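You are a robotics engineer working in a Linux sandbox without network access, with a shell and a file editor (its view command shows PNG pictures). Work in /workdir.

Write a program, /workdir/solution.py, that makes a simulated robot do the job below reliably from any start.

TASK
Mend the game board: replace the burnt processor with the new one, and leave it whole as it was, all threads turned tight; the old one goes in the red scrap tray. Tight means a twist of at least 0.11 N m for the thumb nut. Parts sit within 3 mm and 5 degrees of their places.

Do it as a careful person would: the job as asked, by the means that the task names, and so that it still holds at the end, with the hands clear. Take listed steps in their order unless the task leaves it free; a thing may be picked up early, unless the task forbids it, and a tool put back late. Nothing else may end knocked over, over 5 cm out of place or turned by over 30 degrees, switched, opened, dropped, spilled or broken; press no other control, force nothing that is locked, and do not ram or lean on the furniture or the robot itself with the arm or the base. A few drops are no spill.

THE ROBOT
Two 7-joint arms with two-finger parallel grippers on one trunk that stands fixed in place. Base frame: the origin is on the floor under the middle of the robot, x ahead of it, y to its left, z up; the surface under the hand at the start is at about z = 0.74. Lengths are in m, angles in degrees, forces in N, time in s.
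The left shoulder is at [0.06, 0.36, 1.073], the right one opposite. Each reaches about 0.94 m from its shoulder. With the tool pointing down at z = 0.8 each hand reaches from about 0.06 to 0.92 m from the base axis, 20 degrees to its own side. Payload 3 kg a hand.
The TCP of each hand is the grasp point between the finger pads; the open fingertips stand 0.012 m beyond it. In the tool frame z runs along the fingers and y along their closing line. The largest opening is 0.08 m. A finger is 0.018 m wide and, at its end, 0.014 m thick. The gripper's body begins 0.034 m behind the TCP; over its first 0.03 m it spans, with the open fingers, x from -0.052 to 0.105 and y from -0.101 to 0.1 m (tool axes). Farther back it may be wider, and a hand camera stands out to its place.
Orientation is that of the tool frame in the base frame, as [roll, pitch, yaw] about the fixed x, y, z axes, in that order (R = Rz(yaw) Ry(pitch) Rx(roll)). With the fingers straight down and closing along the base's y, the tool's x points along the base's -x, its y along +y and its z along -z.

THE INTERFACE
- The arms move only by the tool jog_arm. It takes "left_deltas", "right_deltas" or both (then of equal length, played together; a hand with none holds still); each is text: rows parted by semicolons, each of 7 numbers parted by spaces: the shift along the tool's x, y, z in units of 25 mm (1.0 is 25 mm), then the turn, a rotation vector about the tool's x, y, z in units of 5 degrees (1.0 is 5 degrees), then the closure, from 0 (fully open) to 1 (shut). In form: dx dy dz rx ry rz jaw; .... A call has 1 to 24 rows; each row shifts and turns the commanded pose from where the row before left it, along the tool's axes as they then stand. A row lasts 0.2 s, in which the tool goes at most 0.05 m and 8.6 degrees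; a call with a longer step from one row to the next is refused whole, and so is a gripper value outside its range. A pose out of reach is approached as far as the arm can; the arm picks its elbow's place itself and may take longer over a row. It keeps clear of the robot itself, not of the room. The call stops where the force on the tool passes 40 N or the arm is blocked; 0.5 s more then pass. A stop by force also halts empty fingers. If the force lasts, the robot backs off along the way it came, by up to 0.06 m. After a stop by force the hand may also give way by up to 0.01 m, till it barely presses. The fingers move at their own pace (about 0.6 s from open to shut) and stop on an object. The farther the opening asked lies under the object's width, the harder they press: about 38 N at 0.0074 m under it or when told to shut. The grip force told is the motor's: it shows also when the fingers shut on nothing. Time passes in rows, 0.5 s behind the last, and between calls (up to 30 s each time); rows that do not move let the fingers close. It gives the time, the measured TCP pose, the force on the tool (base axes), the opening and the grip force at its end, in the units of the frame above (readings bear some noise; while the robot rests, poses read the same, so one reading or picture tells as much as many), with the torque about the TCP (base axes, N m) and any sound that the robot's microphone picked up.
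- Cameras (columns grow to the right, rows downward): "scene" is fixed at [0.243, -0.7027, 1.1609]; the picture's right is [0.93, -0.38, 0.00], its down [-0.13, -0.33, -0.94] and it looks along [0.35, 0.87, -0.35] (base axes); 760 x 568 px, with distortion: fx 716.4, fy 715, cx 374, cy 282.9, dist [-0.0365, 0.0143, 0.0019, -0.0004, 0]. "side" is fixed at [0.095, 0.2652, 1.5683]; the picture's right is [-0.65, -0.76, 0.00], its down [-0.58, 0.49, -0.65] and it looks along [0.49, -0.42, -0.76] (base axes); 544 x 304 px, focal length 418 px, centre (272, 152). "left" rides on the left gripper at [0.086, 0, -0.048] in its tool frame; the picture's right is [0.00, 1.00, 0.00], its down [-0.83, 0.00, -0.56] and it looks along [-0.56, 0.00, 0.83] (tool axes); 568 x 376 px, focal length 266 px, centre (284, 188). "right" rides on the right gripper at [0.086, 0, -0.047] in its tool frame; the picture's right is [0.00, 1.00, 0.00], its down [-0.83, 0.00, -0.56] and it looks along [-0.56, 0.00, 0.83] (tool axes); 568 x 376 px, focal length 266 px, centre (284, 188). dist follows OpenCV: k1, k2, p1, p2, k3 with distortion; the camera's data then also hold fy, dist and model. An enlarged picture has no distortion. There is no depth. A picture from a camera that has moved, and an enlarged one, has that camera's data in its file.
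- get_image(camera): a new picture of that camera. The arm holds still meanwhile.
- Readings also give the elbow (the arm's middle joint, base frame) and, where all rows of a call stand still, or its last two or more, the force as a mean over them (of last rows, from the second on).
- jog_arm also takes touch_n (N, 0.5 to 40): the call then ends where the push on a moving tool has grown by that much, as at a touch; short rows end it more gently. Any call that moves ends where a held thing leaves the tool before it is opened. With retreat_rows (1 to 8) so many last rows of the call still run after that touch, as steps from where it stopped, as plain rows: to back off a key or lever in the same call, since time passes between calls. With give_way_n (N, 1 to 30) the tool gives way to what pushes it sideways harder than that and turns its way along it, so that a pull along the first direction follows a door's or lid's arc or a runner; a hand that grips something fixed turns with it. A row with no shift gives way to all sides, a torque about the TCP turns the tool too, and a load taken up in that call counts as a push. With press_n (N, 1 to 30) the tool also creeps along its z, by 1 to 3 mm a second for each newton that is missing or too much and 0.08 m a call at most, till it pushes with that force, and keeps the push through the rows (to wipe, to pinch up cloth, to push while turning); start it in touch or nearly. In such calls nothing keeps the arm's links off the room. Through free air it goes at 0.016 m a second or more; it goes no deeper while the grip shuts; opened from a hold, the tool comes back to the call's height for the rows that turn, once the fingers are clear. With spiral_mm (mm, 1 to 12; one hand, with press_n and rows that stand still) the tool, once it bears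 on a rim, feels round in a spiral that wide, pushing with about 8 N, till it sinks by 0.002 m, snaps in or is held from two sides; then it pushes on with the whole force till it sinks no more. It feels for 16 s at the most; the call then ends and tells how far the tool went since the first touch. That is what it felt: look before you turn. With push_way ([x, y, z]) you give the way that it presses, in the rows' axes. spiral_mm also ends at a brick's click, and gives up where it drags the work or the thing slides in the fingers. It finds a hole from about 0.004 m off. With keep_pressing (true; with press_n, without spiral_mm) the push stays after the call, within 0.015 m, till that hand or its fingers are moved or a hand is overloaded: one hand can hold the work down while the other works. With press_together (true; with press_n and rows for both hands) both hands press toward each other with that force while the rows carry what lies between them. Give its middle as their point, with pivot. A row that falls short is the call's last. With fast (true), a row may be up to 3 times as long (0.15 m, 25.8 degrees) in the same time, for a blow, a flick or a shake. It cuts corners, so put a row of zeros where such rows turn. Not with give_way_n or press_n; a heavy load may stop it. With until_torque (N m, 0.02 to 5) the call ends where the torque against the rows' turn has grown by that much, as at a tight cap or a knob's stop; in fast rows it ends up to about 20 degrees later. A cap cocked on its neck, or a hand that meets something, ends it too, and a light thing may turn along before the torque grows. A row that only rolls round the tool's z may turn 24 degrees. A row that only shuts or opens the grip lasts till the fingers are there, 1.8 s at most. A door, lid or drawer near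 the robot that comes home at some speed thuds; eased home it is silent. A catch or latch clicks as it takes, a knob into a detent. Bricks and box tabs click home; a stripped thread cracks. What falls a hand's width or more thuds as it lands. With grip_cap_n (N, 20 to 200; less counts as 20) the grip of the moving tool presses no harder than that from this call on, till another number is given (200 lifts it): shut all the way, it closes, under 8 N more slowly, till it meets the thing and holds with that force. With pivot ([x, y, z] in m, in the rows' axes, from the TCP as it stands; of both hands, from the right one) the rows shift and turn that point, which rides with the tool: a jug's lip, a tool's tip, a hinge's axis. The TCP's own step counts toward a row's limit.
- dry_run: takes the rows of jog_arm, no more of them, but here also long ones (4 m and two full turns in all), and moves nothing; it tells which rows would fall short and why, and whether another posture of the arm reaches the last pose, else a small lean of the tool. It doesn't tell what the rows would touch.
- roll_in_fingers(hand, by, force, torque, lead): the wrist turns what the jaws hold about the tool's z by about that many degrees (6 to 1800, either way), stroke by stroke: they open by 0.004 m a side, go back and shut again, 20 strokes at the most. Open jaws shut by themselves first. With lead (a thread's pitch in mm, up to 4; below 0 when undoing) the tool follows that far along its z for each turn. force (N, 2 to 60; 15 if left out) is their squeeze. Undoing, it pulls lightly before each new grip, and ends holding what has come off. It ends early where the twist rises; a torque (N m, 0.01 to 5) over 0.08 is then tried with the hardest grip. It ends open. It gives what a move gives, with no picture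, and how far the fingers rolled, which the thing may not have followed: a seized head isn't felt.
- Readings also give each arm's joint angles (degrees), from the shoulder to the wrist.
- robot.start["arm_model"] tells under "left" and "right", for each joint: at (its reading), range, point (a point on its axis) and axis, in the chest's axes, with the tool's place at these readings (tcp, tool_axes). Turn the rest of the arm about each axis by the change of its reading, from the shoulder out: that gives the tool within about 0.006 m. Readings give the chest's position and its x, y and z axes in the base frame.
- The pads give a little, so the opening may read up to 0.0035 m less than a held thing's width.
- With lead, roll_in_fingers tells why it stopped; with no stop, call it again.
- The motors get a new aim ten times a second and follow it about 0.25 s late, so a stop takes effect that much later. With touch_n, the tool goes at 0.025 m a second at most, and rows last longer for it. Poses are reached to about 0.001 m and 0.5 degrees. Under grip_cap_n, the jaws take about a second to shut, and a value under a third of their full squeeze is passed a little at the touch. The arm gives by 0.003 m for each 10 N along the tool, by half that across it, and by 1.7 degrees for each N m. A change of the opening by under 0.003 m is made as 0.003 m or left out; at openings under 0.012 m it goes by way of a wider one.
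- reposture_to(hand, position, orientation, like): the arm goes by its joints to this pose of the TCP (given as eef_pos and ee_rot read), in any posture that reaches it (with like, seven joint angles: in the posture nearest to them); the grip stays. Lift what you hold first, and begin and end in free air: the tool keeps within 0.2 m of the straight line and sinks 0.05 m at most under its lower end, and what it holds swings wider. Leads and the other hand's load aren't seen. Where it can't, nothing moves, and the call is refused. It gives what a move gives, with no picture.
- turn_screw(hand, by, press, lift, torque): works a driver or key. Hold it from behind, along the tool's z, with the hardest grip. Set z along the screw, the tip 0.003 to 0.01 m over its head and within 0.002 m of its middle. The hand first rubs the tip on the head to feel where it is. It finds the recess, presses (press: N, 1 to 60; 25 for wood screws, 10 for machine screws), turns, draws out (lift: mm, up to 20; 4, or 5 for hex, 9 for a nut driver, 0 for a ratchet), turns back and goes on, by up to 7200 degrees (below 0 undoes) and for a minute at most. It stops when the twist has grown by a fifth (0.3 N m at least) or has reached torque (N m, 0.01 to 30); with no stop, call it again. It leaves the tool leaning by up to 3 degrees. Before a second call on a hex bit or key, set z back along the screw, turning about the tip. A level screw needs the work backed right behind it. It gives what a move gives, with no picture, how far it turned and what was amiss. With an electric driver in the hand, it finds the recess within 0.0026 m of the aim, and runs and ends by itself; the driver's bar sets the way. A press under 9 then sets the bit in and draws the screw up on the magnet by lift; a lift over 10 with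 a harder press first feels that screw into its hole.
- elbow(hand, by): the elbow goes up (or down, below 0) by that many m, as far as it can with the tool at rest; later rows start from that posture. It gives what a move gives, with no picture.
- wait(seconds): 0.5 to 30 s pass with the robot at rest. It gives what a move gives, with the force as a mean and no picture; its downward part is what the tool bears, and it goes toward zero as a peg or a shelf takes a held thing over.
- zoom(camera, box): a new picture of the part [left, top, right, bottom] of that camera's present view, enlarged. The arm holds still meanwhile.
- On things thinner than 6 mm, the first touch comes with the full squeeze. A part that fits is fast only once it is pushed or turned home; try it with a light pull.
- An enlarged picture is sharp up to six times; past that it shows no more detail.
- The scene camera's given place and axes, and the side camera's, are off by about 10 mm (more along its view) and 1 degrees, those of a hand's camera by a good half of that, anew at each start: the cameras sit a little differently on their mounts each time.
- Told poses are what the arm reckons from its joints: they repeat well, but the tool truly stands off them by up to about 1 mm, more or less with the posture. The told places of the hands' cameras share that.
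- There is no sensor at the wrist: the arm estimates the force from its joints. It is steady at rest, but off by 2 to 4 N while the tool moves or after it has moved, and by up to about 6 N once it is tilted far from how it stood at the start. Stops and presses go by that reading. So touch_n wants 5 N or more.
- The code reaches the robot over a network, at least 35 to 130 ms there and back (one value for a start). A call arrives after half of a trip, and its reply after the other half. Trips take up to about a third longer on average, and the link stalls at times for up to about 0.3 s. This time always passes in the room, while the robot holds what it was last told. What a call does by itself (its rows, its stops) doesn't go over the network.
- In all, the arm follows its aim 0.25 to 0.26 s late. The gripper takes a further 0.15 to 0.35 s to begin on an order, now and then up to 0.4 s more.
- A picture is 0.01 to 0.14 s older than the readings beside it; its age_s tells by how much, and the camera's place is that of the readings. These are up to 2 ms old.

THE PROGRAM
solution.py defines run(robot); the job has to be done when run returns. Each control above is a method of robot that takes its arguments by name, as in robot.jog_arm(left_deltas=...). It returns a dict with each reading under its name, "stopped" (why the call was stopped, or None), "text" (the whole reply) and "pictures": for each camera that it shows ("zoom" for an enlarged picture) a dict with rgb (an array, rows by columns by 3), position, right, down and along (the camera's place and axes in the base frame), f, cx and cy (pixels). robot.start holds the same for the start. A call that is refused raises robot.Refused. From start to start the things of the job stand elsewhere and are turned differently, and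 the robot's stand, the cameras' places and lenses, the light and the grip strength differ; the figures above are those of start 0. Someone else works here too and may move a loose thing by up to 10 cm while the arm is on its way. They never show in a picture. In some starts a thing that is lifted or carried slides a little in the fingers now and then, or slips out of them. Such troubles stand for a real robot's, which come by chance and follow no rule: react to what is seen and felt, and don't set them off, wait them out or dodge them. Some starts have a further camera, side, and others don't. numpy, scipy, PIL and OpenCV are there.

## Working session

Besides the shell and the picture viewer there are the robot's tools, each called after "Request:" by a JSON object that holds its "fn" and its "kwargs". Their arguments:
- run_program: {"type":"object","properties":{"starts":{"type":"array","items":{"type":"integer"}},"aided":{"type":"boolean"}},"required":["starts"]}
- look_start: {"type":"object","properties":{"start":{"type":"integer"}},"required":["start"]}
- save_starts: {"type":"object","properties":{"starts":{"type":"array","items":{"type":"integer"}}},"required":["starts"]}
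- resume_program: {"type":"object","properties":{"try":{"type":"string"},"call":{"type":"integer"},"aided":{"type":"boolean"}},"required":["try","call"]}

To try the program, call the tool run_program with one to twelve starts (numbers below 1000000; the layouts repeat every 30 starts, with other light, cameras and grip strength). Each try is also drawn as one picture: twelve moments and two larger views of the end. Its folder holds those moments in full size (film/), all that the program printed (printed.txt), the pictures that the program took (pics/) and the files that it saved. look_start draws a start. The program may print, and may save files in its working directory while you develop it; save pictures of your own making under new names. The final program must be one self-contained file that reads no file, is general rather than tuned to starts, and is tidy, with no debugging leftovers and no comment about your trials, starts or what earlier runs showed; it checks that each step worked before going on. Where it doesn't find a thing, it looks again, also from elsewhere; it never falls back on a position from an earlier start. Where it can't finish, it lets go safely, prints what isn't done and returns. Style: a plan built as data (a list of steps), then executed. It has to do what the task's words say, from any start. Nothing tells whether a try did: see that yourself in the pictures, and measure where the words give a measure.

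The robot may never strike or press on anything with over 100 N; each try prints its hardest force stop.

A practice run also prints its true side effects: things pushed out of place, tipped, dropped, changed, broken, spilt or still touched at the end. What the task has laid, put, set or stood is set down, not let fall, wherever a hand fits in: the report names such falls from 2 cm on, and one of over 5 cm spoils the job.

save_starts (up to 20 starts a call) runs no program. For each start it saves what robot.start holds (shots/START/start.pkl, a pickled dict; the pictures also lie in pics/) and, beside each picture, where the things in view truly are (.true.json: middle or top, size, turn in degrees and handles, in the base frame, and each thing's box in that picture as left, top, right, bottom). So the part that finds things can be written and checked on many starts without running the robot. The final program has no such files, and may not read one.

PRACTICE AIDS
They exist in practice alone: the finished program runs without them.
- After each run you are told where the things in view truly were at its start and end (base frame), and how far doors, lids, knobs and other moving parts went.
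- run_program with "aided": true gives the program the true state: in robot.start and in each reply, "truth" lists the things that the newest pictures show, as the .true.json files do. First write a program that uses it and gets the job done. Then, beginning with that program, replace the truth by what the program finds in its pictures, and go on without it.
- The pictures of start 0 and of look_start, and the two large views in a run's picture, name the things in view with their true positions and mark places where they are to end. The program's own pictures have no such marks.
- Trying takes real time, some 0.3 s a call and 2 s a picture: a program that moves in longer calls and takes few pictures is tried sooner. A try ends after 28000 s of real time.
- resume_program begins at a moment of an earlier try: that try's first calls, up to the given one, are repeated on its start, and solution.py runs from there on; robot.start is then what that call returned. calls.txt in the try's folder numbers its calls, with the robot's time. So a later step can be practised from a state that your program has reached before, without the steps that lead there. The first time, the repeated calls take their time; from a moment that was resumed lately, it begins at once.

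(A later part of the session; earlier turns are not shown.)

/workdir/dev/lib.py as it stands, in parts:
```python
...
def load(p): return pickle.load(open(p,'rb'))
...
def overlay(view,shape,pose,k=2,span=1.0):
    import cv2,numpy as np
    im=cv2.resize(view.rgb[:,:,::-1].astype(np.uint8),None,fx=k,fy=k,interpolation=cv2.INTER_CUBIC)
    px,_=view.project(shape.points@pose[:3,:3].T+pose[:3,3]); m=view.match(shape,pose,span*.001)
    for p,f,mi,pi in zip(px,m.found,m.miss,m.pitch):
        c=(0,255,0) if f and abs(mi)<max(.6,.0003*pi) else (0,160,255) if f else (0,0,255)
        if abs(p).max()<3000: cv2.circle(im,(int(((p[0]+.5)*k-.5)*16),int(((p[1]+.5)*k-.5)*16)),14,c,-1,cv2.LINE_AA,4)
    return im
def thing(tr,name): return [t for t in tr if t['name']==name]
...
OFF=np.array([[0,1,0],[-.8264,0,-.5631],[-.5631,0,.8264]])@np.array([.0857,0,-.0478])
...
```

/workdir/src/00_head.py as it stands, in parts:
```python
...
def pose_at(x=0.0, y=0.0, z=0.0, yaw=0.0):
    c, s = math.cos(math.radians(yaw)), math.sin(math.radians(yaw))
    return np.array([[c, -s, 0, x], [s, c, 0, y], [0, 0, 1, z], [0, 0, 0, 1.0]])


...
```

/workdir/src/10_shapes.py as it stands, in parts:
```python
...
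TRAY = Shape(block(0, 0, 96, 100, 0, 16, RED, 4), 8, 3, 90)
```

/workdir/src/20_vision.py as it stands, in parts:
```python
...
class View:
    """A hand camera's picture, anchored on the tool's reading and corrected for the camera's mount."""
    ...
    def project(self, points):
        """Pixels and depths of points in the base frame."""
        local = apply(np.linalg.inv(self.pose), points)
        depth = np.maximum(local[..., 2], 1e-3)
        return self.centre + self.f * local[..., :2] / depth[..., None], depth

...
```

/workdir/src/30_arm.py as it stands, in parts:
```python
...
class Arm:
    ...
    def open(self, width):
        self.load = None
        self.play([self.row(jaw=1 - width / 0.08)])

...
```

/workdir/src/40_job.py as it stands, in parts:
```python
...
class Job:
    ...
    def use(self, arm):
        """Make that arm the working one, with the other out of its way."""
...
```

```bash
cd /workdir; cat src/40_job.py src/50_plan.py
```

```text
# --------------------------------------------------------------------------
# The job
# --------------------------------------------------------------------------

STUD_TOP = TABLE_Z + 73 * MM
CLEAR_Z = STUD_TOP + 14 * MM    # fingers and loads pass over everything at this height
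PITCH = 0.7 * MM
THREAD = 4 * MM                 # a seated nut rises this far before it is free
STROKE = 11 * ROLL_ROW
TIGHT_NM = 0.15
TRAY_FLOOR = TABLE_Z + 4 * MM
SPARE_FOOT = TABLE_Z + 12 * MM


@dataclass(eq=False)
class Part:
    name: str
    shape: Shape
    seat: np.ndarray            # its place, in the board's frame
    width: float
    grip: float                 # height of the TCP over its foot when held
    opening: float
    place: str = "seat"         # seat, spares, mat, scrap, hand or lost
    pose: np.ndarray = None     # where it was last seen or let go
    hold: np.ndarray = field(default_factory=lambda: np.eye(4))     # its pose in the hand


def make_parts():
    def part(name, shape, seat, width, grip, opening, place="seat"):
        return Part(name, shape, pose_at(*np.array(seat) * MM), width * MM, grip * MM, opening * MM, place)

    parts = [
        part("first nut", NUT, (*STUDS[0], 66), 17, 14, 28),
        part("second nut", NUT, (*STUDS[1], 66), 17, 14, 28),
        part("fan guard", GUARD, (0, 0, 60), 50, 13.8, 64),
        part("fan", FAN, (0, 0, 45), 50, 16, 64),
        part("heat sink", SINK, (0, 0, 25), 50, 19, 64),
        part("burnt processor", PROCESSOR, (0, 0, 17), 27.5, 15.8, 40),
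        part("new processor", PROCESSOR, (0, 0, 17), 27.5, 15.8, 40, "spares"),
    ]
    return {part.name: part for part in parts}


def upright(pose):
    return pose_at(*pose[:3, 3], yaw_of(pose))


def turned_like(shape, pose, model):
    """Of the poses in which the shape looks the same, the one turned most like the model."""
    gap = wrapped(yaw_of(model) - yaw_of(pose))
    return pose @ pose_at(yaw=gap - wrapped(gap, shape.period) if shape.period else gap)


def tray_kind(view, pose):
    red, green, blue = colour_at(view, pose, [(x, y, 4) for x in (-27, 27) for y in (-27, 0, 27)])
    if green < 0.5 * red and 0.7 * green < blue < 0.55 * red:
        return "scrap"
    return "spares" if green < 0.88 * red and blue > green else None


class Job:
    def __init__(self, robot):
        self.robot = robot
        self.arms = [Arm(robot, "left"), Arm(robot, "right")]
        self.active = None
        self.parts = make_parts()
        self.board = None
        self.trays = {}
        self.mat = None
        self.free = None

    # ---- arms

    def rest(self, arm):
        arm.travel(pose_at(0.42, 0.40 * arm.sign, 1.0), 1.0)

    def use(self, arm):
        """Make that arm the working one, with the other out of its way."""
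        if arm is not self.active:
            for other in self.arms:
                if other is not arm and self.active in (None, other):
                    self.rest(other)
            self.active = arm
        return arm

    def arm_for(self, *poses):
        return min(self.arms, key=lambda arm: max(arm.distance(pose) for pose in poses))

    def ready(self, arm):
        self.use(arm)
        if not arm.calibrated:
            self.calibrate(arm)
        return arm

    def calibrate(self, arm):
        """Learn how the camera sits on the hand from four views round the board."""
        self.see_board(arm)
        views, poses = [], []
        for wrist, height in ((65, 0.15), (-20, 0.19), (-105, 0.15), (-185, 0.19)):
            place = arm.within_reach(raised(self.board @ pose_at(y=-0.015), height))
            arm.travel(arm.with_wrist(place, wrist), CLEAR_Z)
            views.append(arm.look())
            yaws = yaw_of(self.board) + np.array([-3, 0, 3])
            found = find(BOARD, views[-1], self.board[:2, 3], 0.03, TABLE_Z, slack(20, 20, 1, 20), yaws)
            if not found or found[0][1] < 0.3:
                raise Trouble("lost sight of the board")
            poses.append(found[0][0])
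        terms = np.vstack([np.c_[np.eye(3)[:, :2], -view.pose[:3, :3]] for view in views])
        seen = np.concatenate([pose[:3, 3] - (0, 0, TABLE_Z) for pose in poses])
        x, y, *shift = np.linalg.lstsq(terms, seen, rcond=None)[0]
        for view in views:
            view.mount = arm.mount @ pose_at(*shift)
        spans = (3, 2, 1.5, 1.2, 1, 0.7, 0.5, 0.5)
        board, _ = fit(BOARD, pose_at(x, y, TABLE_Z, yaw_of(poses[1])), views, LEVEL, spans, calibrate=True)
        if min(agreement(BOARD, board, [view]) for view in views) < 0.33:
            raise Trouble("the views of the board disagree")
        self.board, arm.mount, arm.calibrated = board, views[0].mount, True

    # ---- finding things

    def survey(self, arms):
        """Views of the whole bench from high up, one after another."""
        for x, y in ((0.38, 0.14), (0.54, 0.28), (0.54, 0.0), (0.40, 0.40)):
            for arm in arms:
                self.use(arm).travel(pose_at(x, y * arm.sign, 1.04), 1.04)
                yield arm, arm.look()

    def find_board(self):
        for _, view in self.survey([self.active] if self.active else self.arms):
            found = find(BOARD, view, view.pose[:2, 3] + (0.25, 0), 0.36, TABLE_Z, slack(20, 20, 1, 20))
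            if found and found[0][1] > 0.4:
                self.board = pose_at(*found[0][0][:2, 3], TABLE_Z, yaw_of(found[0][0]))
                return
        raise Trouble("the board is nowhere to be seen")

    def track_board(self, view):
        """Follow the board in this view.  Tells whether it was seen."""
        free = slack(20, 0.7, 0.15, 20) if self.active.calibrated else slack(20, 20, 1, 20)
        found = find(BOARD, view, self.board[:2, 3], 0.13, TABLE_Z, free)
        if not found or found[0][1] < 0.33:
            return False
        pose, _ = fit(BOARD, found[0][0], [view], free, (0.7, 0.5))
        height = pose[2, 3] if self.active.calibrated else TABLE_Z
        self.board = pose_at(*pose[:2, 3], np.clip(height, TABLE_Z - MM, TABLE_Z + MM), yaw_of(pose))
        return True

    def see_board(self, arm):
        """Look at the board from right above it, and return that view."""
        for _ in range(4):
            place = arm.within_reach(raised(self.board, 0.135))
            arm.travel(place if arm.can_face(place) else arm.with_wrist(place, 40), CLEAR_Z + 0.02)
            view, before = arm.look(), self.board
            if not self.track_board(view):
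                self.find_board()
            elif apart(before, self.board) < 0.015:
                return view
        raise Trouble("the board can't be made out")

    def spot_tray(self, view, kind, centre, radius):
        for pose, share in find(TRAY, view, centre, radius, TABLE_Z, count=8):
            if share > 0.15 and tray_kind(view, pose) == kind:
                self.trays[kind] = pose_at(*pose[:3, 3], wrapped(yaw_of(pose), 90))
                return True
        return False

    def find_tray(self, kind):
        arms = sorted(self.arms, key=lambda arm: arm.side != ("left" if kind == "scrap" else "right"))
        for arm in arms:
            for _, view in self.survey([arm]):
                if self.spot_tray(view, kind, view.pose[:2, 3] + (0.25, 0), 0.4):
                    return self.trays[kind]
        raise Trouble("the %s tray is nowhere to be seen" % kind)

    def examine(self, arm, view, part, pose, free):
        """Fit the part closely in an enlarged picture.  Returns its pose, or None if it isn't there."""
        close = arm.zoom(view, part.shape, pose)
        pose, share = fit(part.shape, pose, [close], free, (2, 1.4, 1, 0.7, 0.5, 0.4))
        if part.shape is PROCESSOR:
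            red, _, blue = colour_at(close, pose, [(x, y, 8) for x, y in ((-11, 6), (-11, 11), (11, 11), (11, -11))])
            if (red > 1.35 * blue) != (part.name == "burnt processor"):
                return None
        return pose if share > 0.5 else None

    def spot(self, arm, view, part, radius, foot):
        """Search the view for a loose part."""
        others = [other.pose for other in self.parts.values() if other is not part and other.place == "mat"]
        others += [self.board @ other.seat for other in self.parts.values()
                   if other.shape is NUT and other.place == "seat"]
        found = [pose for pose, share in find(part.shape, view, part.pose[:2, 3], radius, foot)
                 if share > 0.3 and all(apart(pose, other) > 0.012 for other in others)]
        for pose in found[:2]:
            pose = self.examine(arm, view, part, pose, slack(20, 0.7, 0.3, 20))
            if pose is not None:
                return turned_like(part.shape, pose, part.pose)
        return None

    def locate(self, arm, part):
        """Find a part and end with the hand above it."""
        if part.place == "seat":
            view = self.see_board(arm)
            pose = self.examine(arm, view, part, self.board @ part.seat, slack(1, 0.4, 0.3, 1))
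            if pose is None:
                raise Trouble("the %s isn't seen in its place" % part.name)
            part.pose = pose
            return
        foot = SPARE_FOOT if part.place == "spares" else TABLE_Z
        for shift in ((0, 0), (0, 0), (-0.1, 0), (-0.03, 0.12), (-0.03, -0.12), (0.06, 0)):
            place = arm.within_reach(pose_at(*part.pose[:2, 3] + shift, foot + 0.105))
            arm.travel(place, CLEAR_Z + 0.02)
            pose = self.spot(arm, arm.look(), part, 0.13, foot)
            if pose is not None:
                part.pose = pose
                return
        raise Trouble("the %s is nowhere to be seen" % part.name)

    def free_spot(self, arm):
        """A place on the bare mat, near the board and in reach of both arms."""
        cell, half = 5 * MM, 0.32
        if self.free is None:
            arm.travel(pose_at(max(0.34, self.board[0, 3] - 0.22), self.board[1, 3], 1.0), CLEAR_Z + 0.02)
            centre = self.board[:2, 3] - (0.1, 0)
            bare, self.mat = bare_mat(arm.look(), centre, half, cell, self.mat)
            room = cv2.distanceTransform(np.pad(bare, 1).astype(np.uint8), cv2.DIST_L2, 5)[1:-1, 1:-1] * cell
            self.free = centre + (np.argwhere(room > 0.05) - len(bare) // 2) * cell, room[room > 0.05]
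        spots, room = self.free
        from_stack = np.linalg.norm(spots - self.board[:2, 3], axis=1)
        cost = from_stack - 2 * np.minimum(room, 0.07) + 1e3 * (from_stack < 0.16)
        for other in self.arms:
            cost += 1e3 * (np.linalg.norm(spots - other.shoulder, axis=1) > 0.72)
        for part in self.parts.values():
            if part.place == "mat":
                cost += 1e3 * (np.linalg.norm(spots - part.pose[:2, 3], axis=1) < 0.055 + part.width * 0.7)
        if not len(cost) or cost.min() > 1:
            self.free = None
            raise Trouble("there is no free place on the mat")
        return pose_at(*spots[cost.argmin()], TABLE_Z)

    # ---- taking and putting

    def pick(self, arm, part):
        """Grip a part that is free, and lift it clear."""
        for _ in range(3):
            self.locate(arm, part)
            if arm.distance(part.pose) > REACH + 0.02:
                raise Trouble("the %s is out of this arm's reach" % part.name)
            grasp = raised(upright(part.pose), part.grip)
            if part.shape is NUT:
                grasp = pose_at(*grasp[:3, 3])
            elif not arm.can_face(grasp):
                grasp = grasp @ pose_at(yaw=180)
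            top = STUD_TOP if part.place == "seat" else part.pose[2, 3] + part.shape.face + 6 * MM
            arm.jaw = 1 - part.opening / 0.08
            arm.travel(raised(grasp, top + 0.018 - grasp[2, 3]), CLEAR_Z + 0.012)
            pose = self.examine(arm, arm.look(), part, part.pose, slack(1, 0.3, 0.3, 1))
            if pose is not None and apart(pose, part.pose) < 1.5 * MM:
                break
        else:
            raise Trouble("the %s isn't where it was seen" % part.name)
        arm.feel((grasp[2, 3] + 4 * MM, 5 * MM), (grasp[2, 3], 2 * MM))
        if arm.pose[2, 3] > grasp[2, 3] + 2.5 * MM:
            raise Trouble("the hand can't get down to the %s" % part.name)
        arm.settle(grasp)
        arm.shut()
        if not arm.holds(part):
            raise Trouble("the grip missed the %s" % part.name)
        part.hold = between(arm.pose, upright(part.pose))
        part.hold[1, 3] = 0.0
        self.lift(arm, part)

    def lift(self, arm, part):
        start, came_from = arm.pose[2, 3], part.place
        arm.load, part.place = part, "hand"
        if came_from == "seat" and arm.feel((start + 6 * MM, 2 * MM), (CLEAR_Z + part.grip, 5 * MM), touch=9):
            arm.feel((start, 2 * MM))
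            arm.open(part.opening)
            part.place = came_from
            raise Trouble("the %s doesn't come free" % part.name)
        arm.move(raised(arm.aim, CLEAR_Z + part.grip - arm.aim[2, 3]))

    def release(self, arm, part, place):
        part.pose, part.place = upright(arm.pose @ part.hold), place
        arm.open(part.opening)
        arm.move(raised(arm.aim, CLEAR_Z + 0.02 - arm.aim[2, 3]))

    def set_down(self, arm, part, spot, place):
        """Lower the part in the hand until it stands on the spot, and let go."""
        height = spot[2, 3] - part.hold[2, 3]
        arm.move(raised(arm.aim, height + 0.014 - arm.aim[2, 3]))
        arm.feel((height - 2.5 * MM, 2 * MM))
        self.release(arm, part, place)

    def park(self, arm, part):
        for _ in range(3):
            spot = self.free_spot(arm)
            arm.travel(raised(spot, CLEAR_Z + part.grip - TABLE_Z), CLEAR_Z + part.grip)
            bare, _ = bare_mat(arm.look(), spot[:2, 3], 0.03, 3 * MM, self.mat)
            if bare.mean() > 0.93:
                return self.set_down(arm, part, spot, "mat")
            self.free = None
        raise Trouble("there is no free place on the mat")

    def scrap(self, arm, part):
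        for _ in range(3):
            tray = self.trays["scrap"]
            arm.travel(raised(tray, CLEAR_Z + part.grip - TABLE_Z), CLEAR_Z + part.grip)
            if not self.spot_tray(arm.look(), "scrap", tray[:2, 3], 0.13):
                del self.trays["scrap"]
                break
            if apart(tray, self.trays["scrap"]) < 6 * MM:
                return self.set_down(arm, part, raised(tray, TRAY_FLOOR - TABLE_Z), "scrap")
        raise Trouble("the scrap tray isn't where it was seen")

    def check_hold(self, arm, view, part):
        """Measure how the part sits in the fingers."""
        expected = arm.pose @ part.hold
        close = arm.zoom(view, part.shape, expected)
        pose, share = fit(part.shape, expected, [close], slack(0.6, 0.4, 0.4, 1), (1.2, 0.8, 0.5, 0.4))
        for x, z in ((0, 0), (-3, 0), (3, 0), (0, -3), (-3, -3), (3, -3), (0, -6)):
            start = arm.pose @ pose_at(x * MM, 0, z * MM) @ part.hold
            slid, better = fit(part.shape, start, [close], slack(4, 4, 8, 2), (4, 3, 2, 1.4, 1, 0.7, 0.5, 0.4))
            if better > share + 0.15:
                pose, share = slid, better - 0.14
        if share < 0.45 or tilt_of(between(arm.pose, pose)) > 3:
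            raise Trouble("the %s has shifted in the fingers" % part.name)
        part.hold = upright(between(arm.pose, pose))
        if part.shape is NUT:
            part.hold = pose_at(*part.hold[:3, 3])
            if math.hypot(*part.hold[:2, 3]) > 1.2 * MM:
                raise Trouble("the %s has shifted in the fingers" % part.name)

    def line_up(self, arm, part):
        """Bring the part in the hand just over its place.  Returns the hand's pose for it seated."""
        for _ in range(4):
            goal = self.board @ part.seat @ np.linalg.inv(part.hold)
            if part.shape is NUT:
                goal = goal @ pose_at(yaw=yaw_of(arm.with_wrist(goal, 30)) - yaw_of(goal))
            hover = raised(goal, STUD_TOP + 5 * MM - (self.board @ part.seat)[2, 3])
            arm.travel(hover, hover[2, 3] if apart(arm.pose, hover) < 0.01 else CLEAR_Z + part.grip)
            view, before = arm.look(), self.board @ part.seat
            if not self.track_board(view):
                self.see_board(arm)
            elif apart(before, self.board @ part.seat) < 4 * MM:
                self.check_hold(arm, view, part)
                seat = self.board @ part.seat
                if part.shape is NUT:
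                    seat = pose_at(*seat[:3, 3], yaw_of(arm.aim))
                return seat @ np.linalg.inv(part.hold)
        raise Trouble("the board can't be made out")

    def insert(self, arm, part, entry, depth):
        """Lower the part onto its place, which begins entry above the seat, until it is depth above it."""
        for attempt in range(3):
            goal = self.line_up(arm, part)
            seated = goal[2, 3]
            arm.settle(raised(goal, entry + 2.5 * MM))
            arm.feel((seated + max(depth, entry - 4 * MM), 1.2 * MM), (seated + depth + 3 * MM, 4 * MM),
                     (seated + depth - 1.5 * MM, 1.5 * MM))
            if arm.pose[2, 3] > seated + depth + 1.5 * MM and attempt:
                arm.play([arm.row()] * 3, press_n=8, spiral_mm=3)
            if arm.pose[2, 3] < seated + depth + 1.5 * MM:
                return
            arm.feel((STUD_TOP + 5 * MM - part.hold[2, 3], 3 * MM), touch=12)
        raise Trouble("the %s doesn't go into its place" % part.name)

    def mount(self, arm, part):
        foot = TABLE_Z + part.seat[2, 3]
        self.insert(arm, part, 4.5 * MM if part.shape is PROCESSOR else STUD_TOP - foot, 0.0)
        self.release(arm, part, "seat")
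        view = self.see_board(arm)
        seat = self.board @ part.seat
        pose = self.examine(arm, view, part, seat, slack(1.5, 1.5, 2, 2))
        if pose is None or np.linalg.norm((pose - seat)[:3, 3]) > 2.2 * MM or tilt_of(pose) > 3:
            raise Trouble("the %s doesn't sit right" % part.name)

    def fetch(self, part, goal=None):
        """Take a part with an arm that reaches the goal too, passing it on by way of the mat if need be."""
        if part.place == "seat":
            part.pose = self.board @ part.seat
        elif part.pose is None:
            part.pose = self.find_tray("spares")
        ends = [part.pose] if goal is None else [part.pose, goal]
        arm = self.arm_for(*ends)
        if goal is not None and max(arm.distance(end) for end in ends) > REACH and part.place != "mat":
            self.park(self.fetch(part), part)
            arm = self.arm_for(goal)
        self.ready(arm)
        self.free_spot(arm)
        self.pick(arm, part)
        return arm

    # ---- threads

    def nut_height(self, arm, nut):
        """How far a nut on its stud stands above its seat."""
        view = self.see_board(arm)
        seat = self.board @ nut.seat
        close = arm.zoom(view, NUT, raised(seat, 2 * MM))
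        pose, share = max((fit(NUT, raised(seat, height * MM), [close], slack(0.05, 5, 0.1, 0.1), (1.5, 1, 0.7, 0.5))
                           for height in (0, 2, 4)), key=lambda found: found[1])
        if share < 0.4:
            raise Trouble("the %s isn't seen on its stud" % nut.name)
        return pose[2, 3] - seat[2, 3]

    def straddle(self, arm, nut, height, way):
        """Put the open fingers round a nut, the wrist wound up for strokes that way (1 undoes)."""
        place = raised(self.board @ nut.seat, nut.grip + max(0.0, height))
        place = arm.with_wrist(place, 72 if way * arm.sign < 0 else 72 - STROKE)
        arm.jaw = 1 - nut.opening / 0.08
        arm.travel(raised(place, 0.018), CLEAR_Z + 0.015)
        if arm.feel((place[2, 3], 4 * MM)) and arm.pose[2, 3] > place[2, 3] + 2 * MM:
            raise Trouble("the hand can't get down to the %s" % nut.name)
        arm.settle(place)

    def stroke(self, arm, nut, degrees, back=None):
        """Grip, turn, let go and turn back."""
        wide = 1 - nut.opening / 0.08
        rows = [arm.row(jaw=1.0), *arm.roll_rows(degrees, jaw=1.0), arm.row(jaw=wide)]
        if arm.play(rows + arm.roll_rows(-degrees if back is None else back, jaw=wide), grip_cap_n=GRIP_N):
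            raise Trouble("the hand was stopped while turning the %s" % nut.name)

    def unscrew(self, nut):
        arm = self.ready(self.arm_for(self.board))
        self.free_spot(arm)
        for _ in range(6):
            height = self.nut_height(arm, nut)
            strokes = min(4, round((THREAD - 0.4 * MM - height) / PITCH * 360 / STROKE))
            self.straddle(arm, nut, height, 1)
            if strokes > 1:
                for _ in range(strokes):
                    self.stroke(arm, nut, STROKE)
                continue
            reply = self.robot.roll_in_fingers(hand=arm.side, by=-900, lead=-PITCH / MM, force=20)
            arm.read(reply)
            arm.aim, arm.jaw = arm.pose, 1 - nut.opening / 0.08
            if "come off" in reply["text"]:
                arm.shut()
                nut.hold = pose_at(z=-nut.grip)
                self.lift(arm, nut)
                return arm
        raise Trouble("the %s doesn't come off" % nut.name)

    def start_thread(self, nut):
        arm = self.fetch(nut, self.board)
        self.insert(arm, nut, STUD_TOP - TABLE_Z - nut.seat[2, 3], THREAD)
        arm.load, nut.place = None, "seat"
        room = arm.wrist_for(arm.aim) - WRIST[0] if arm.sign > 0 else WRIST[1] - arm.wrist_for(arm.aim)
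        self.stroke(arm, nut, -min(room, STROKE), back=0)

    def tighten(self, nut):
        arm = self.ready(self.arm_for(self.board))
        for _ in range(6):
            height = self.nut_height(arm, nut)
            self.straddle(arm, nut, height - MM, -1)
            if height > 0.5 * MM:
                for _ in range(min(4, math.ceil(height / PITCH * 360 / STROKE))):
                    self.stroke(arm, nut, -STROKE)
            elif self.twist_home(arm, nut):
                return
        raise Trouble("the %s doesn't come tight" % nut.name)

    def twist_home(self, arm, nut):
        """Turn the nut slowly until it has twice in a row resisted with more than the twist needed."""
        start, resisted = arm.aim, 0
        for _ in range(5):
            arm.shut()
            stopped = arm.play(arm.roll_rows(-160, 8), until_torque=TIGHT_NM)
            resisted = resisted + 1 if stopped and "torque" in stopped else 0
            arm.open(nut.opening)
            if resisted == 2:
                return True
            arm.move(start)
        return False

    # ---- the steps of the plan

    def take_off(self, name):
        part = self.parts[name]
        if part.place != "mat":
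            threaded = part.shape is NUT and part.place == "seat"
            self.park(self.unscrew(part) if threaded else self.fetch(part), part)

    def throw_out(self, name):
        part = self.parts[name]
        tray = self.trays["scrap"] if "scrap" in self.trays else self.find_tray("scrap")
        self.scrap(self.fetch(part, tray), part)

    def put_on(self, name):
        part = self.parts[name]
        self.mount(self.fetch(part, self.board), part)

    def screw_on(self, name):
        nut = self.parts[name]
        if nut.place != "seat":
            self.start_thread(nut)
        self.tighten(nut)

    def withdraw(self):
        for arm in self.arms:
            self.rest(arm)

    def recover(self):
        """Get to a safe state: nothing in the hand, and the hand up."""
        arm = self.active
        if arm is None:
            return
        part = arm.load
        if part and arm.holds(part):
            arm.feel((CLEAR_Z + part.grip, 4 * MM), touch=15)
            self.park(arm, part)
            return
        if part:
            part.pose, part.place = upright(arm.pose @ part.hold), "lost"
        arm.open(min(0.08, arm.width + 0.012))
        arm.feel((max(CLEAR_Z + 0.02, arm.pose[2, 3]), 5 * MM), touch=15)


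# --------------------------------------------------------------------------
# The plan
# --------------------------------------------------------------------------

PLAN = [
    ("find the board", Job.find_board),
    ("take off the first nut", Job.take_off, "first nut"),
    ("take off the second nut", Job.take_off, "second nut"),
    ("take off the fan guard", Job.take_off, "fan guard"),
    ("take off the fan", Job.take_off, "fan"),
    ("take off the heat sink", Job.take_off, "heat sink"),
    ("put the burnt processor in the scrap tray", Job.throw_out, "burnt processor"),
    ("put in the new processor", Job.put_on, "new processor"),
    ("put on the heat sink", Job.put_on, "heat sink"),
    ("put on the fan", Job.put_on, "fan"),
    ("put on the fan guard", Job.put_on, "fan guard"),
    ("screw the first nut tight", Job.screw_on, "first nut"),
    ("screw the second nut tight", Job.screw_on, "second nut"),
    ("take the hands away", Job.withdraw),
]
ATTEMPTS = 5


def attempt(job, action, *arguments):
    """Run one action.  Tells whether it worked."""
    try:
        action(job, *arguments)
        return True
    except (Trouble, job.robot.Refused) as trouble:
        print("  trouble:", trouble)
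        return False


def run(robot):
    job = Job(robot)
    for number, (title, action, *arguments) in enumerate(PLAN):
        for _ in range(ATTEMPTS):
            if attempt(job, action, *arguments):
                break
            attempt(job, Job.recover)
        else:
            attempt(job, Job.withdraw)
            print("Not done:", "; ".join(step[0] for step in PLAN[number:-1]))
            return
    print("The board is mended.")
```

```bash
cd /workdir; cat dev/lib.py; cat dev/t14.py; ls dev runs; cat dev/sheet.py; cat shots/2/pics/*right*.true.json | head -150
```

```text
import pickle,sys,time,glob,json
def load(p): return pickle.load(open(p,'rb'))
def use(*files):
    g=sys._getframe(1).f_globals
    for f in files: exec(compile(open('/workdir/'+f).read(),f,'exec'),g)
def overlay(view,shape,pose,k=2,span=1.0):
    import cv2,numpy as np
    im=cv2.resize(view.rgb[:,:,::-1].astype(np.uint8),None,fx=k,fy=k,interpolation=cv2.INTER_CUBIC)
    px,_=view.project(shape.points@pose[:3,:3].T+pose[:3,3]); m=view.match(shape,pose,span*.001)
    for p,f,mi,pi in zip(px,m.found,m.miss,m.pitch):
        c=(0,255,0) if f and abs(mi)<max(.6,.0003*pi) else (0,160,255) if f else (0,0,255)
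        if abs(p).max()<3000: cv2.circle(im,(int(((p[0]+.5)*k-.5)*16),int(((p[1]+.5)*k-.5)*16)),14,c,-1,cv2.LINE_AA,4)
    return im
def thing(tr,name): return [t for t in tr if t['name']==name]
import numpy as np
from scipy.spatial.transform import Rotation
OFF=np.array([[0,1,0],[-.8264,0,-.5631],[-.5631,0,.8264]])@np.array([.0857,0,-.0478])
def tool(d):
    r=d['read']; side=d['side']; T=np.eye(4); T[:3,:3]=Rotation.from_euler('xyz',r[side+'_ee_rot'],degrees=True).as_matrix(); T[:3,3]=r[side+'_eef_pos']; return T
from lib import *
use('src/00_head.py','src/10_shapes.py','src/20_vision.py','src/30_arm.py','src/40_job.py')
np.set_printoptions(precision=2,suppress=True,linewidth=170)
for s in range(30):
    st=load(f'/workdir/shots/{s}/start.pkl'); o=''
    for side in('left','right'):
        tr=json.load(open(glob.glob(f'/workdir/shots/{s}/pics/*{side}*.true.json')[0]))['things']
        v=View(st['pictures'][side],np.array(st[side+'_eef_pos']),OFF,np.eye(4))
        t=time.time(); f=find(BOARD,v,v.pose[:2,3]+(.2,0),.36,TABLE_Z,slack(20,20,1,20)); g=thing(tr,'fan guard')
        o+=' %s B %s'%(side[0],'%.2f %s'%(f[0][1],'%3.0f'%(np.linalg.norm(f[0][0][:2,3]-g[0]['centre'][:2])*1e3) if g else ' - ') if f else '   none ')
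        for kind,name in(('scrap','red scrap tray'),('spares','pink spares tray')):
            if (kind=='scrap')!=(side=='left'): continue
            g=thing(tr,name); fs=find(TRAY,v,v.pose[:2,3]+(.2,0),.4,TABLE_Z,count=8)
            for p,q in fs[:3]:
                c=colour_at(v,p,[(x, y, 4) for x in (-27, 27) for y in (-27, 0, 27)])
                o+=' [%s %.2f %s %.2f %.2f]'%(str(tray_kind(v,p))[:2],q,'%3.0f'%(np.linalg.norm(p[:2,3]-g[0]['centre'][:2])*1e3) if g else ' - ',c[1]/c[0],c[2]/c[0])
    print(s,o,'%.1f'%(time.time()-t))
dev:
base.py
e1.py
e2.py
e3.py
e4.py
e5.py
e6.py
e7.py
e8.py
e9.py
geo.py
lib.py
m0.py
sheet.py
t1.py
t10.py
t11.py
t12.py
t13.py
t14.py
t2.py
t3.py
t4.py
t5.py
t6.py
t7.py
t8.py
t9.py

runs:
003_start0
004_start0
005_start0
006_start0
006_start30
006_start60
006_start90
007_start0
008_start0
009_start0
010_start0
011_start0
011_start1
011_start11
011_start2
011_start4
011_start7
import sys,cv2,numpy as np
out,cols,w=sys.argv[1],int(sys.argv[2]),int(sys.argv[3])
ims=[]
for f in sys.argv[4:]:
    im=cv2.imread(f)
    im=cv2.resize(im,(w,int(im.shape[0]*w/im.shape[1])),interpolation=cv2.INTER_AREA if im.shape[1]>w else cv2.INTER_CUBIC)
    cv2.putText(im,f.split('/')[-1][:-4],(4,16),0,0.55,(0,255,255),1)
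    ims.append(im)
h=max(i.shape[0] for i in ims)
ims=[np.pad(i,((0,h-i.shape[0]),(0,0),(0,0))) for i in ims]
while len(ims)%cols: ims.append(ims[0]*0)
cv2.imwrite(out,np.vstack([np.hstack(ims[i:i+cols]) for i in range(0,len(ims),cols)]))
{"time_s": 0.0, "things": [{"name": "game board", "centre": [0.517, 0.112, 0.776], "size": [0.23, 0.15, 0.073], "yaw": -56.0, "tilt": 0, "foot_top_z": [0.74, 0.813], "box": [407, 0, 568, 124]}, {"name": "heat sink", "centre": [0.506, 0.129, 0.775], "size": [0.05, 0.05, 0.02], "yaw": -56.0, "tilt": 0, "foot_top_z": [0.765, 0.785]}, {"name": "cooling fan", "centre": [0.506, 0.129, 0.792], "size": [0.05, 0.05, 0.015], "yaw": -56.0, "tilt": 0, "foot_top_z": [0.785, 0.8]}, {"name": "fan guard", "centre": [0.506, 0.129, 0.803], "size": [0.05, 0.05, 0.006], "yaw": -56.0, "tilt": 0, "foot_top_z": [0.8, 0.806]}, {"name": "new processor", "centre": [0.548, -0.217, 0.756], "size": [0.03, 0.03, 0.008], "yaw": -111.0, "tilt": 0, "foot_top_z": [0.752, 0.76], "box": [168, 0, 208, 43]}, {"name": "thumb nut", "centre": [0.478, 0.134, 0.811], "size": [0.017, 0.017, 0.011], "yaw": -56.0, "tilt": 0, "foot_top_z": [0.806, 0.817]}, {"name": "thumb nut", "centre": [0.534, 0.124, 0.811], "size": [0.017, 0.017, 0.011], "yaw": -56.0, "tilt": 0, "foot_top_z": [0.806, 0.817]}, {"name": "burnt processor", "centre": [0.506, 0.129, 0.761], "size": [0.03, 0.03, 0.008], "yaw": -56.0, "tilt": 0, "foot_top_z": [0.757, 0.765]}, {"name": "game scrap", "top": [0.565, 0.336, 0.744], "size": [0.094, 0.09], "yaw": -100.0}, {"name": "pink spares tray", "centre": [0.548, -0.217, 0.755], "size": [0.1, 0.096, 0.03], "yaw": -111.0, "tilt": 0, "foot_top_z": [0.74, 0.77], "box": [130, 0, 253, 89]}, {"name": "red scrap tray", "centre": [0.565, 0.336, 0.755], "size": [0.1, 0.096, 0.03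], "yaw": -100.0, "tilt": 0, "foot_top_z": [0.74, 0.77]}, {"name": "yellow cloth", "centre": [0.59, 0.536, 0.756], "corners": [[0.5, 0.561, 0.744], [0.625, 0.397, 0.745], [0.709, 0.518, 0.759], [0.555, 0.638, 0.754]], "top_z": 0.785, "own_corners": [[0.565, 0.605, 0.741], [0.514, 0.522, 0.741], [0.644, 0.417, 0.741], [0.684, 0.595, 0.741]], "lies_open": 0.34}, {"name": "game board leaflet", "centre": [0.837, 0.139, 0.873], "size": [0.42, 0.193, 0.265], "yaw": -86.0, "tilt": 0, "foot_top_z": [0.74, 1.005], "box": [317, 187, 568, 376]}, {"name": "orange t-shirt", "centre": [0.598, -0.48, 0.77], "corners": [[0.505, -0.385, 0.755], [0.588, -0.586, 0.753], [0.711, -0.516, 0.746], [0.599, -0.38, 0.749]], "top_z": 0.828, "own_corners": [[0.521, -0.46, 0.742], [0.588, -0.509, 0.745], [0.586, -0.566, 0.741], [0.543, -0.391, 0.741]], "lies_open": 0.18, "neck": [0.696, -0.505, 0.749], "box": [0, 0, 49, 136]}, {"name": "teal handheld", "centre": [0.52, 0.71, 0.749], "size": [0.12, 0.052, 0.018], "yaw": 0.0, "tilt": 0, "foot_top_z": [0.74, 0.758]}]}
```

View /workdir/start0/pics/000_scene.png

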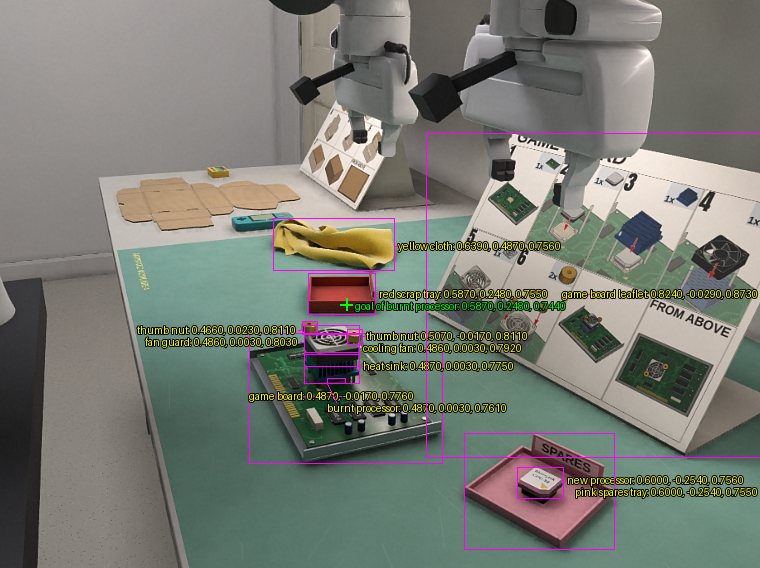

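```bash
cd /workdir; mkdir -p /tmp/v; cat > dev/t15.py <<'EOF'
from lib import *
use('src/00_head.py','src/10_shapes.py','src/20_vision.py','src/30_arm.py','src/40_job.py')
ims=[]
for s in range(0,12):
    st=load(f'/workdir/shots/{s}/start.pkl')
    for side,name in(('left','red scrap tray'),('right','pink spares tray')):
        tr=json.load(open(glob.glob(f'/workdir/shots/{s}/pics/*{side}*.true.json')[0]))['things']
        v=View(st['pictures'][side],np.array(st[side+'_eef_pos']),OFF,np.eye(4))
        g=thing(tr,name)
        if not g: continue
        P=pose_at(*g[0]['centre'][:2],.74,g[0]['yaw']+90)
        px,_=v.project(P[:3,3]); 
        im=overlay(v,TRAY,P,k=2)
        im=np.pad(im,((300,300),(300,300),(0,0)))
        x,y=(px*2+300).astype(int)
        ims.append(im[y-130:y+130,x-130:x+130])
while len(ims)%6: ims.append(ims[0]*0)
cv2.imwrite('/tmp/v/a.png',np.vstack([np.hstack(ims[i:i+6]) for i in range(0,len(ims),6)]))
EOF
cd dev; python3 t15.py
```

```text
(no output)
```

View /tmp/v/a.png

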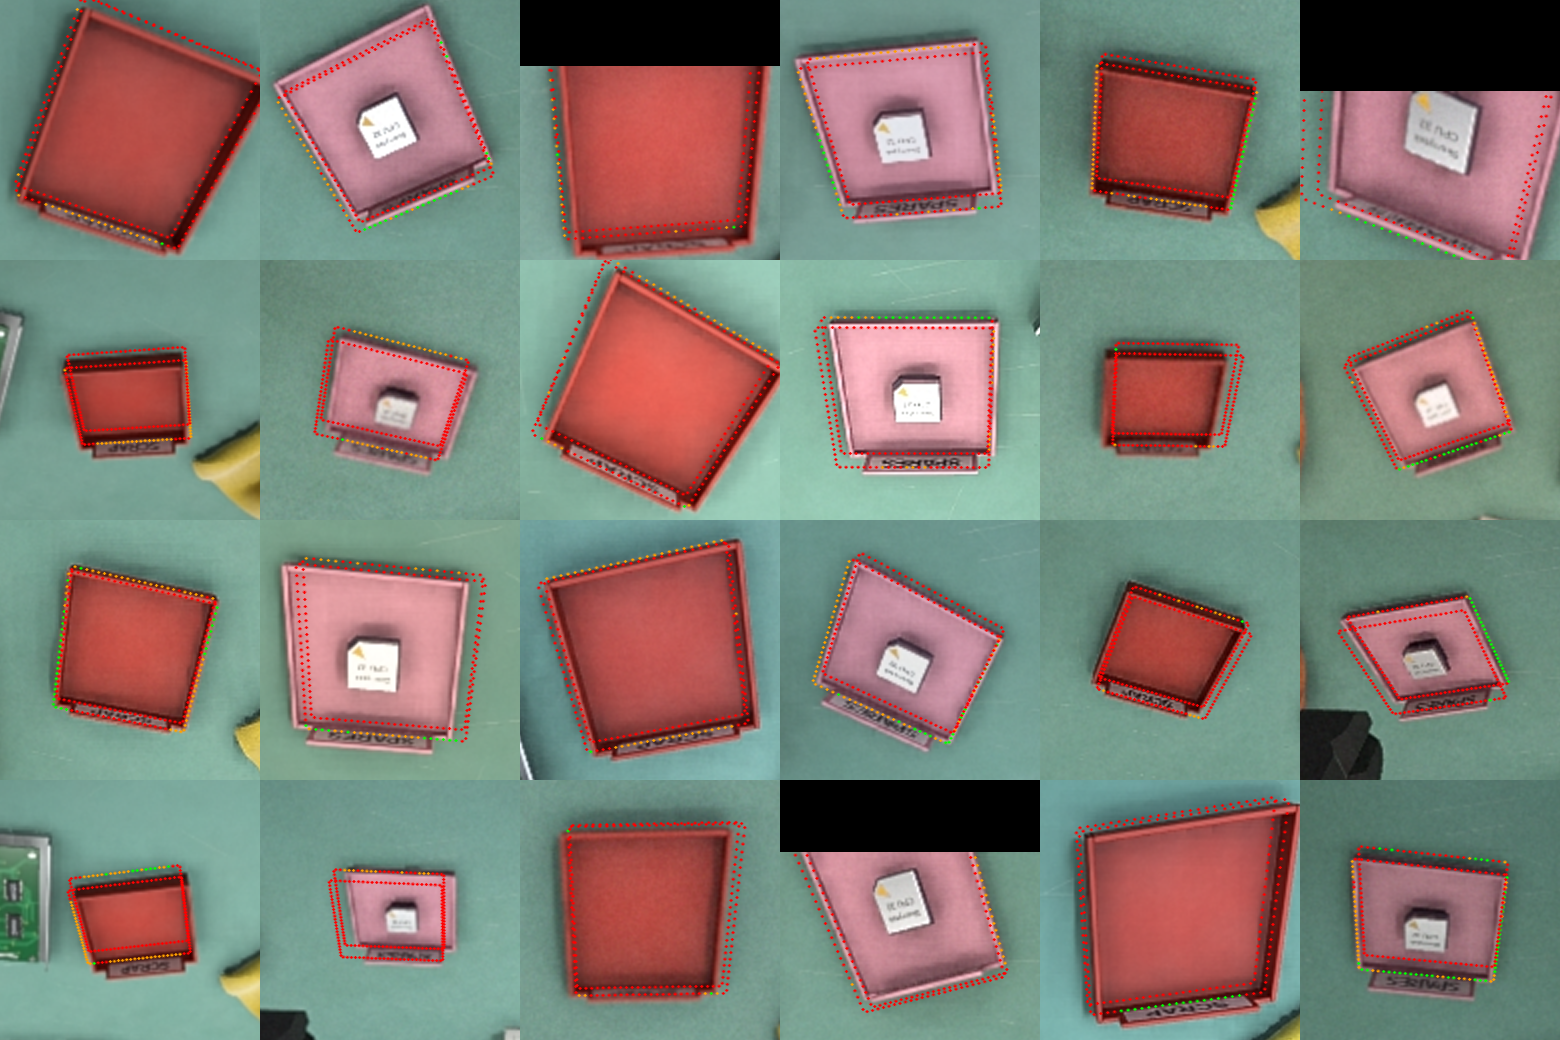

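```bash
cd /workdir; ls runs/011_start1 runs/011_start1/pics | head -40; cat runs/011_start1/calls.txt | head -5; cat runs/011_start1/pics/$(ls runs/011_start1/pics | grep json | tail -1); cat dev/base.py | head -60
```

```text
runs/011_start1:
film
film.png
log.txt
pics
printed.txt
solution.py

runs/011_start1/pics:
000_left.json
000_left.png
000_right.json
000_right.png
000_scene.json
000_scene.png
000_side.json
000_side.png
{"position": [0.0671, -0.6929, 1.3316], "right": [0.7879, -0.6158, 0.0], "down": [-0.3262, -0.4173, -0.8482], "along": [0.5223, 0.6683, -0.5297], "f": 417.6, "cx": 272.0, "cy": 152.0, "age_s": 0.089}import math, pickle
import numpy as np, cv2
from scipy.spatial.transform import Rotation as Rot
_log = open('log.txt','w')
def log(*a):
    print(*a, file=_log, flush=True)

def down(yaw, pitch=0.0):
    return (Rot.from_euler('z', yaw, degrees=True) * Rot.from_euler('xyz', [180, 0, 180], degrees=True) * Rot.from_euler('y', pitch, degrees=True)).as_matrix()

class Arm:
    def __init__(s, robot, side):
        s.robot, s.side = robot, side
        s.take(robot.start); s.jaw = 1 - s.width/0.08
        s.sync()
    def sync(s):
        s.cp, s.cR = s.p.copy(), s.R.copy()
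    def yaw(s):
        az = math.degrees(math.atan2(s.p[1]-(0.36 if s.side=='left' else -0.36), s.p[0]-0.06))
        guess = az + (s.q[6] if s.side=='left' else -s.q[6])
        y = math.degrees(math.atan2(-s.cR[1,0], -s.cR[0,0]))
        return y + 360*round((guess-y)/360)
    def to(s, p, yaw, **kw):
        d = yaw - s.yaw()
        if abs(d) > 40: s.roll(-d)
        r = s.go(p, down(yaw), **kw)
        if 'out of reach' in r['text']: raise RuntimeError(r['text'])
        if r['stopped'] and 'touch_n' not in kw: raise RuntimeError(r['stopped'])
        if not r['stopped'] and np.linalg.norm(s.p-s.cp) > 0.0016 and abs(s.f[2])<4:
            s.say('resync'); s.sync(); r = s.go(p, down(yaw), **kw)
        return r
    def take(s, r):
        s.r = r
        s.p = np.array(r[s.side+'_eef_pos']); s.R = Rot.from_euler('xyz', r[s.side+'_ee_rot'], degrees=True).as_matrix()
        s.f = np.array(r[s.side+'_ft_force']); s.width = r[s.side+'_width']; s.q = np.array(r[s.side+'_joint angles'])
        return r
    def rows(s, p, R, step=0.04, turn=7.5, jaw=None):
        p = np.array(p, float)
        rv = Rot.from_matrix(s.cR.T @ R).as_rotvec()
        n = max(1, math.ceil(np.linalg.norm(p - s.cp)/step), math.ceil(np.degrees(np.linalg.norm(rv))/turn))
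        out = []
        for i in range(n):
            Ri = s.cR @ Rot.from_rotvec(rv*i/n).as_matrix()
            out.append([*(Ri.T @ (p - s.cp)/n/0.025), *(np.degrees(rv)/n/5), s.jaw if jaw is None else jaw])
        return out
    def jog(s, rows, **kw):
        txt = '; '.join(' '.join('%.5f' % v for v in r) for r in rows)
        s.jaw = rows[-1][6]
        r = s.take(s.robot.jog_arm(**{s.side+'_deltas': txt}, **kw))
        for row in rows:
            s.cp = s.cp + s.cR @ np.array(row[:3])*0.025
            s.cR = s.cR @ Rot.from_rotvec(np.array(row[3:6])*5, degrees=True).as_matrix()
        if r['stopped'] or 'press_n' in kw or 'out of reach' in r['text']: s.sync()
        return r
    def go(s, p, R=None, step=0.04, turn=7.5, jaw=None, **kw):
        R = s.cR if R is None else R
        rows = s.rows(p, R, step, turn, jaw)
        for i in range(0, len(rows), 24):
            r = s.jog(rows[i:i+24], **kw)
            if r['stopped']: breakcat: runs/011_start1/calls.txt: No such file or directory
```

```bash
cd /workdir; df -h . /tmp | cat; du -sh runs/*; ls runs/011_start0/pics | head -20; ls runs/011_start0/pics | wc -l; ls runs/011_start0; cat runs/011_start1/printed.txt | tail -5; free -g
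```

```text
Filesystem      Size  Used Avail Use% Mounted on
/dev/vda        252G  2.1G   80G   3% /
/dev/vda        252G  2.1G   80G   3% /
27M	runs/003_start0
18M	runs/004_start0
6.6M	runs/005_start0
5.4M	runs/006_start0
5.3M	runs/006_start30
5.7M	runs/006_start60
5.6M	runs/006_start90
43M	runs/007_start0
50M	runs/008_start0
45M	runs/009_start0
9.2M	runs/010_start0
62M	runs/011_start0
5.1M	runs/011_start1
59M	runs/011_start11
62M	runs/011_start2
59M	runs/011_start4
60M	runs/011_start7
000_left.json
000_left.png
000_right.json
000_right.png
000_scene.json
000_scene.png
000_side.json
000_side.png
007_left.json
007_left.png
008_zoom.json
008_zoom.png
011_left.json
011_left.png
012_zoom.json
012_zoom.png
016_left.json
016_left.png
017_zoom.json
017_zoom.png
156
calls.txt
data.pkl
film
film.png
log.txt
pics
printed.txt
solution.py
           ~~~~~~~~~~~~^^
Refused: -0.00125 is not a number from 0 to 1
               total        used        free      shared  buff/cache   available
Mem:               3           0           3           0           0           3
Swap:              0           0           0
```

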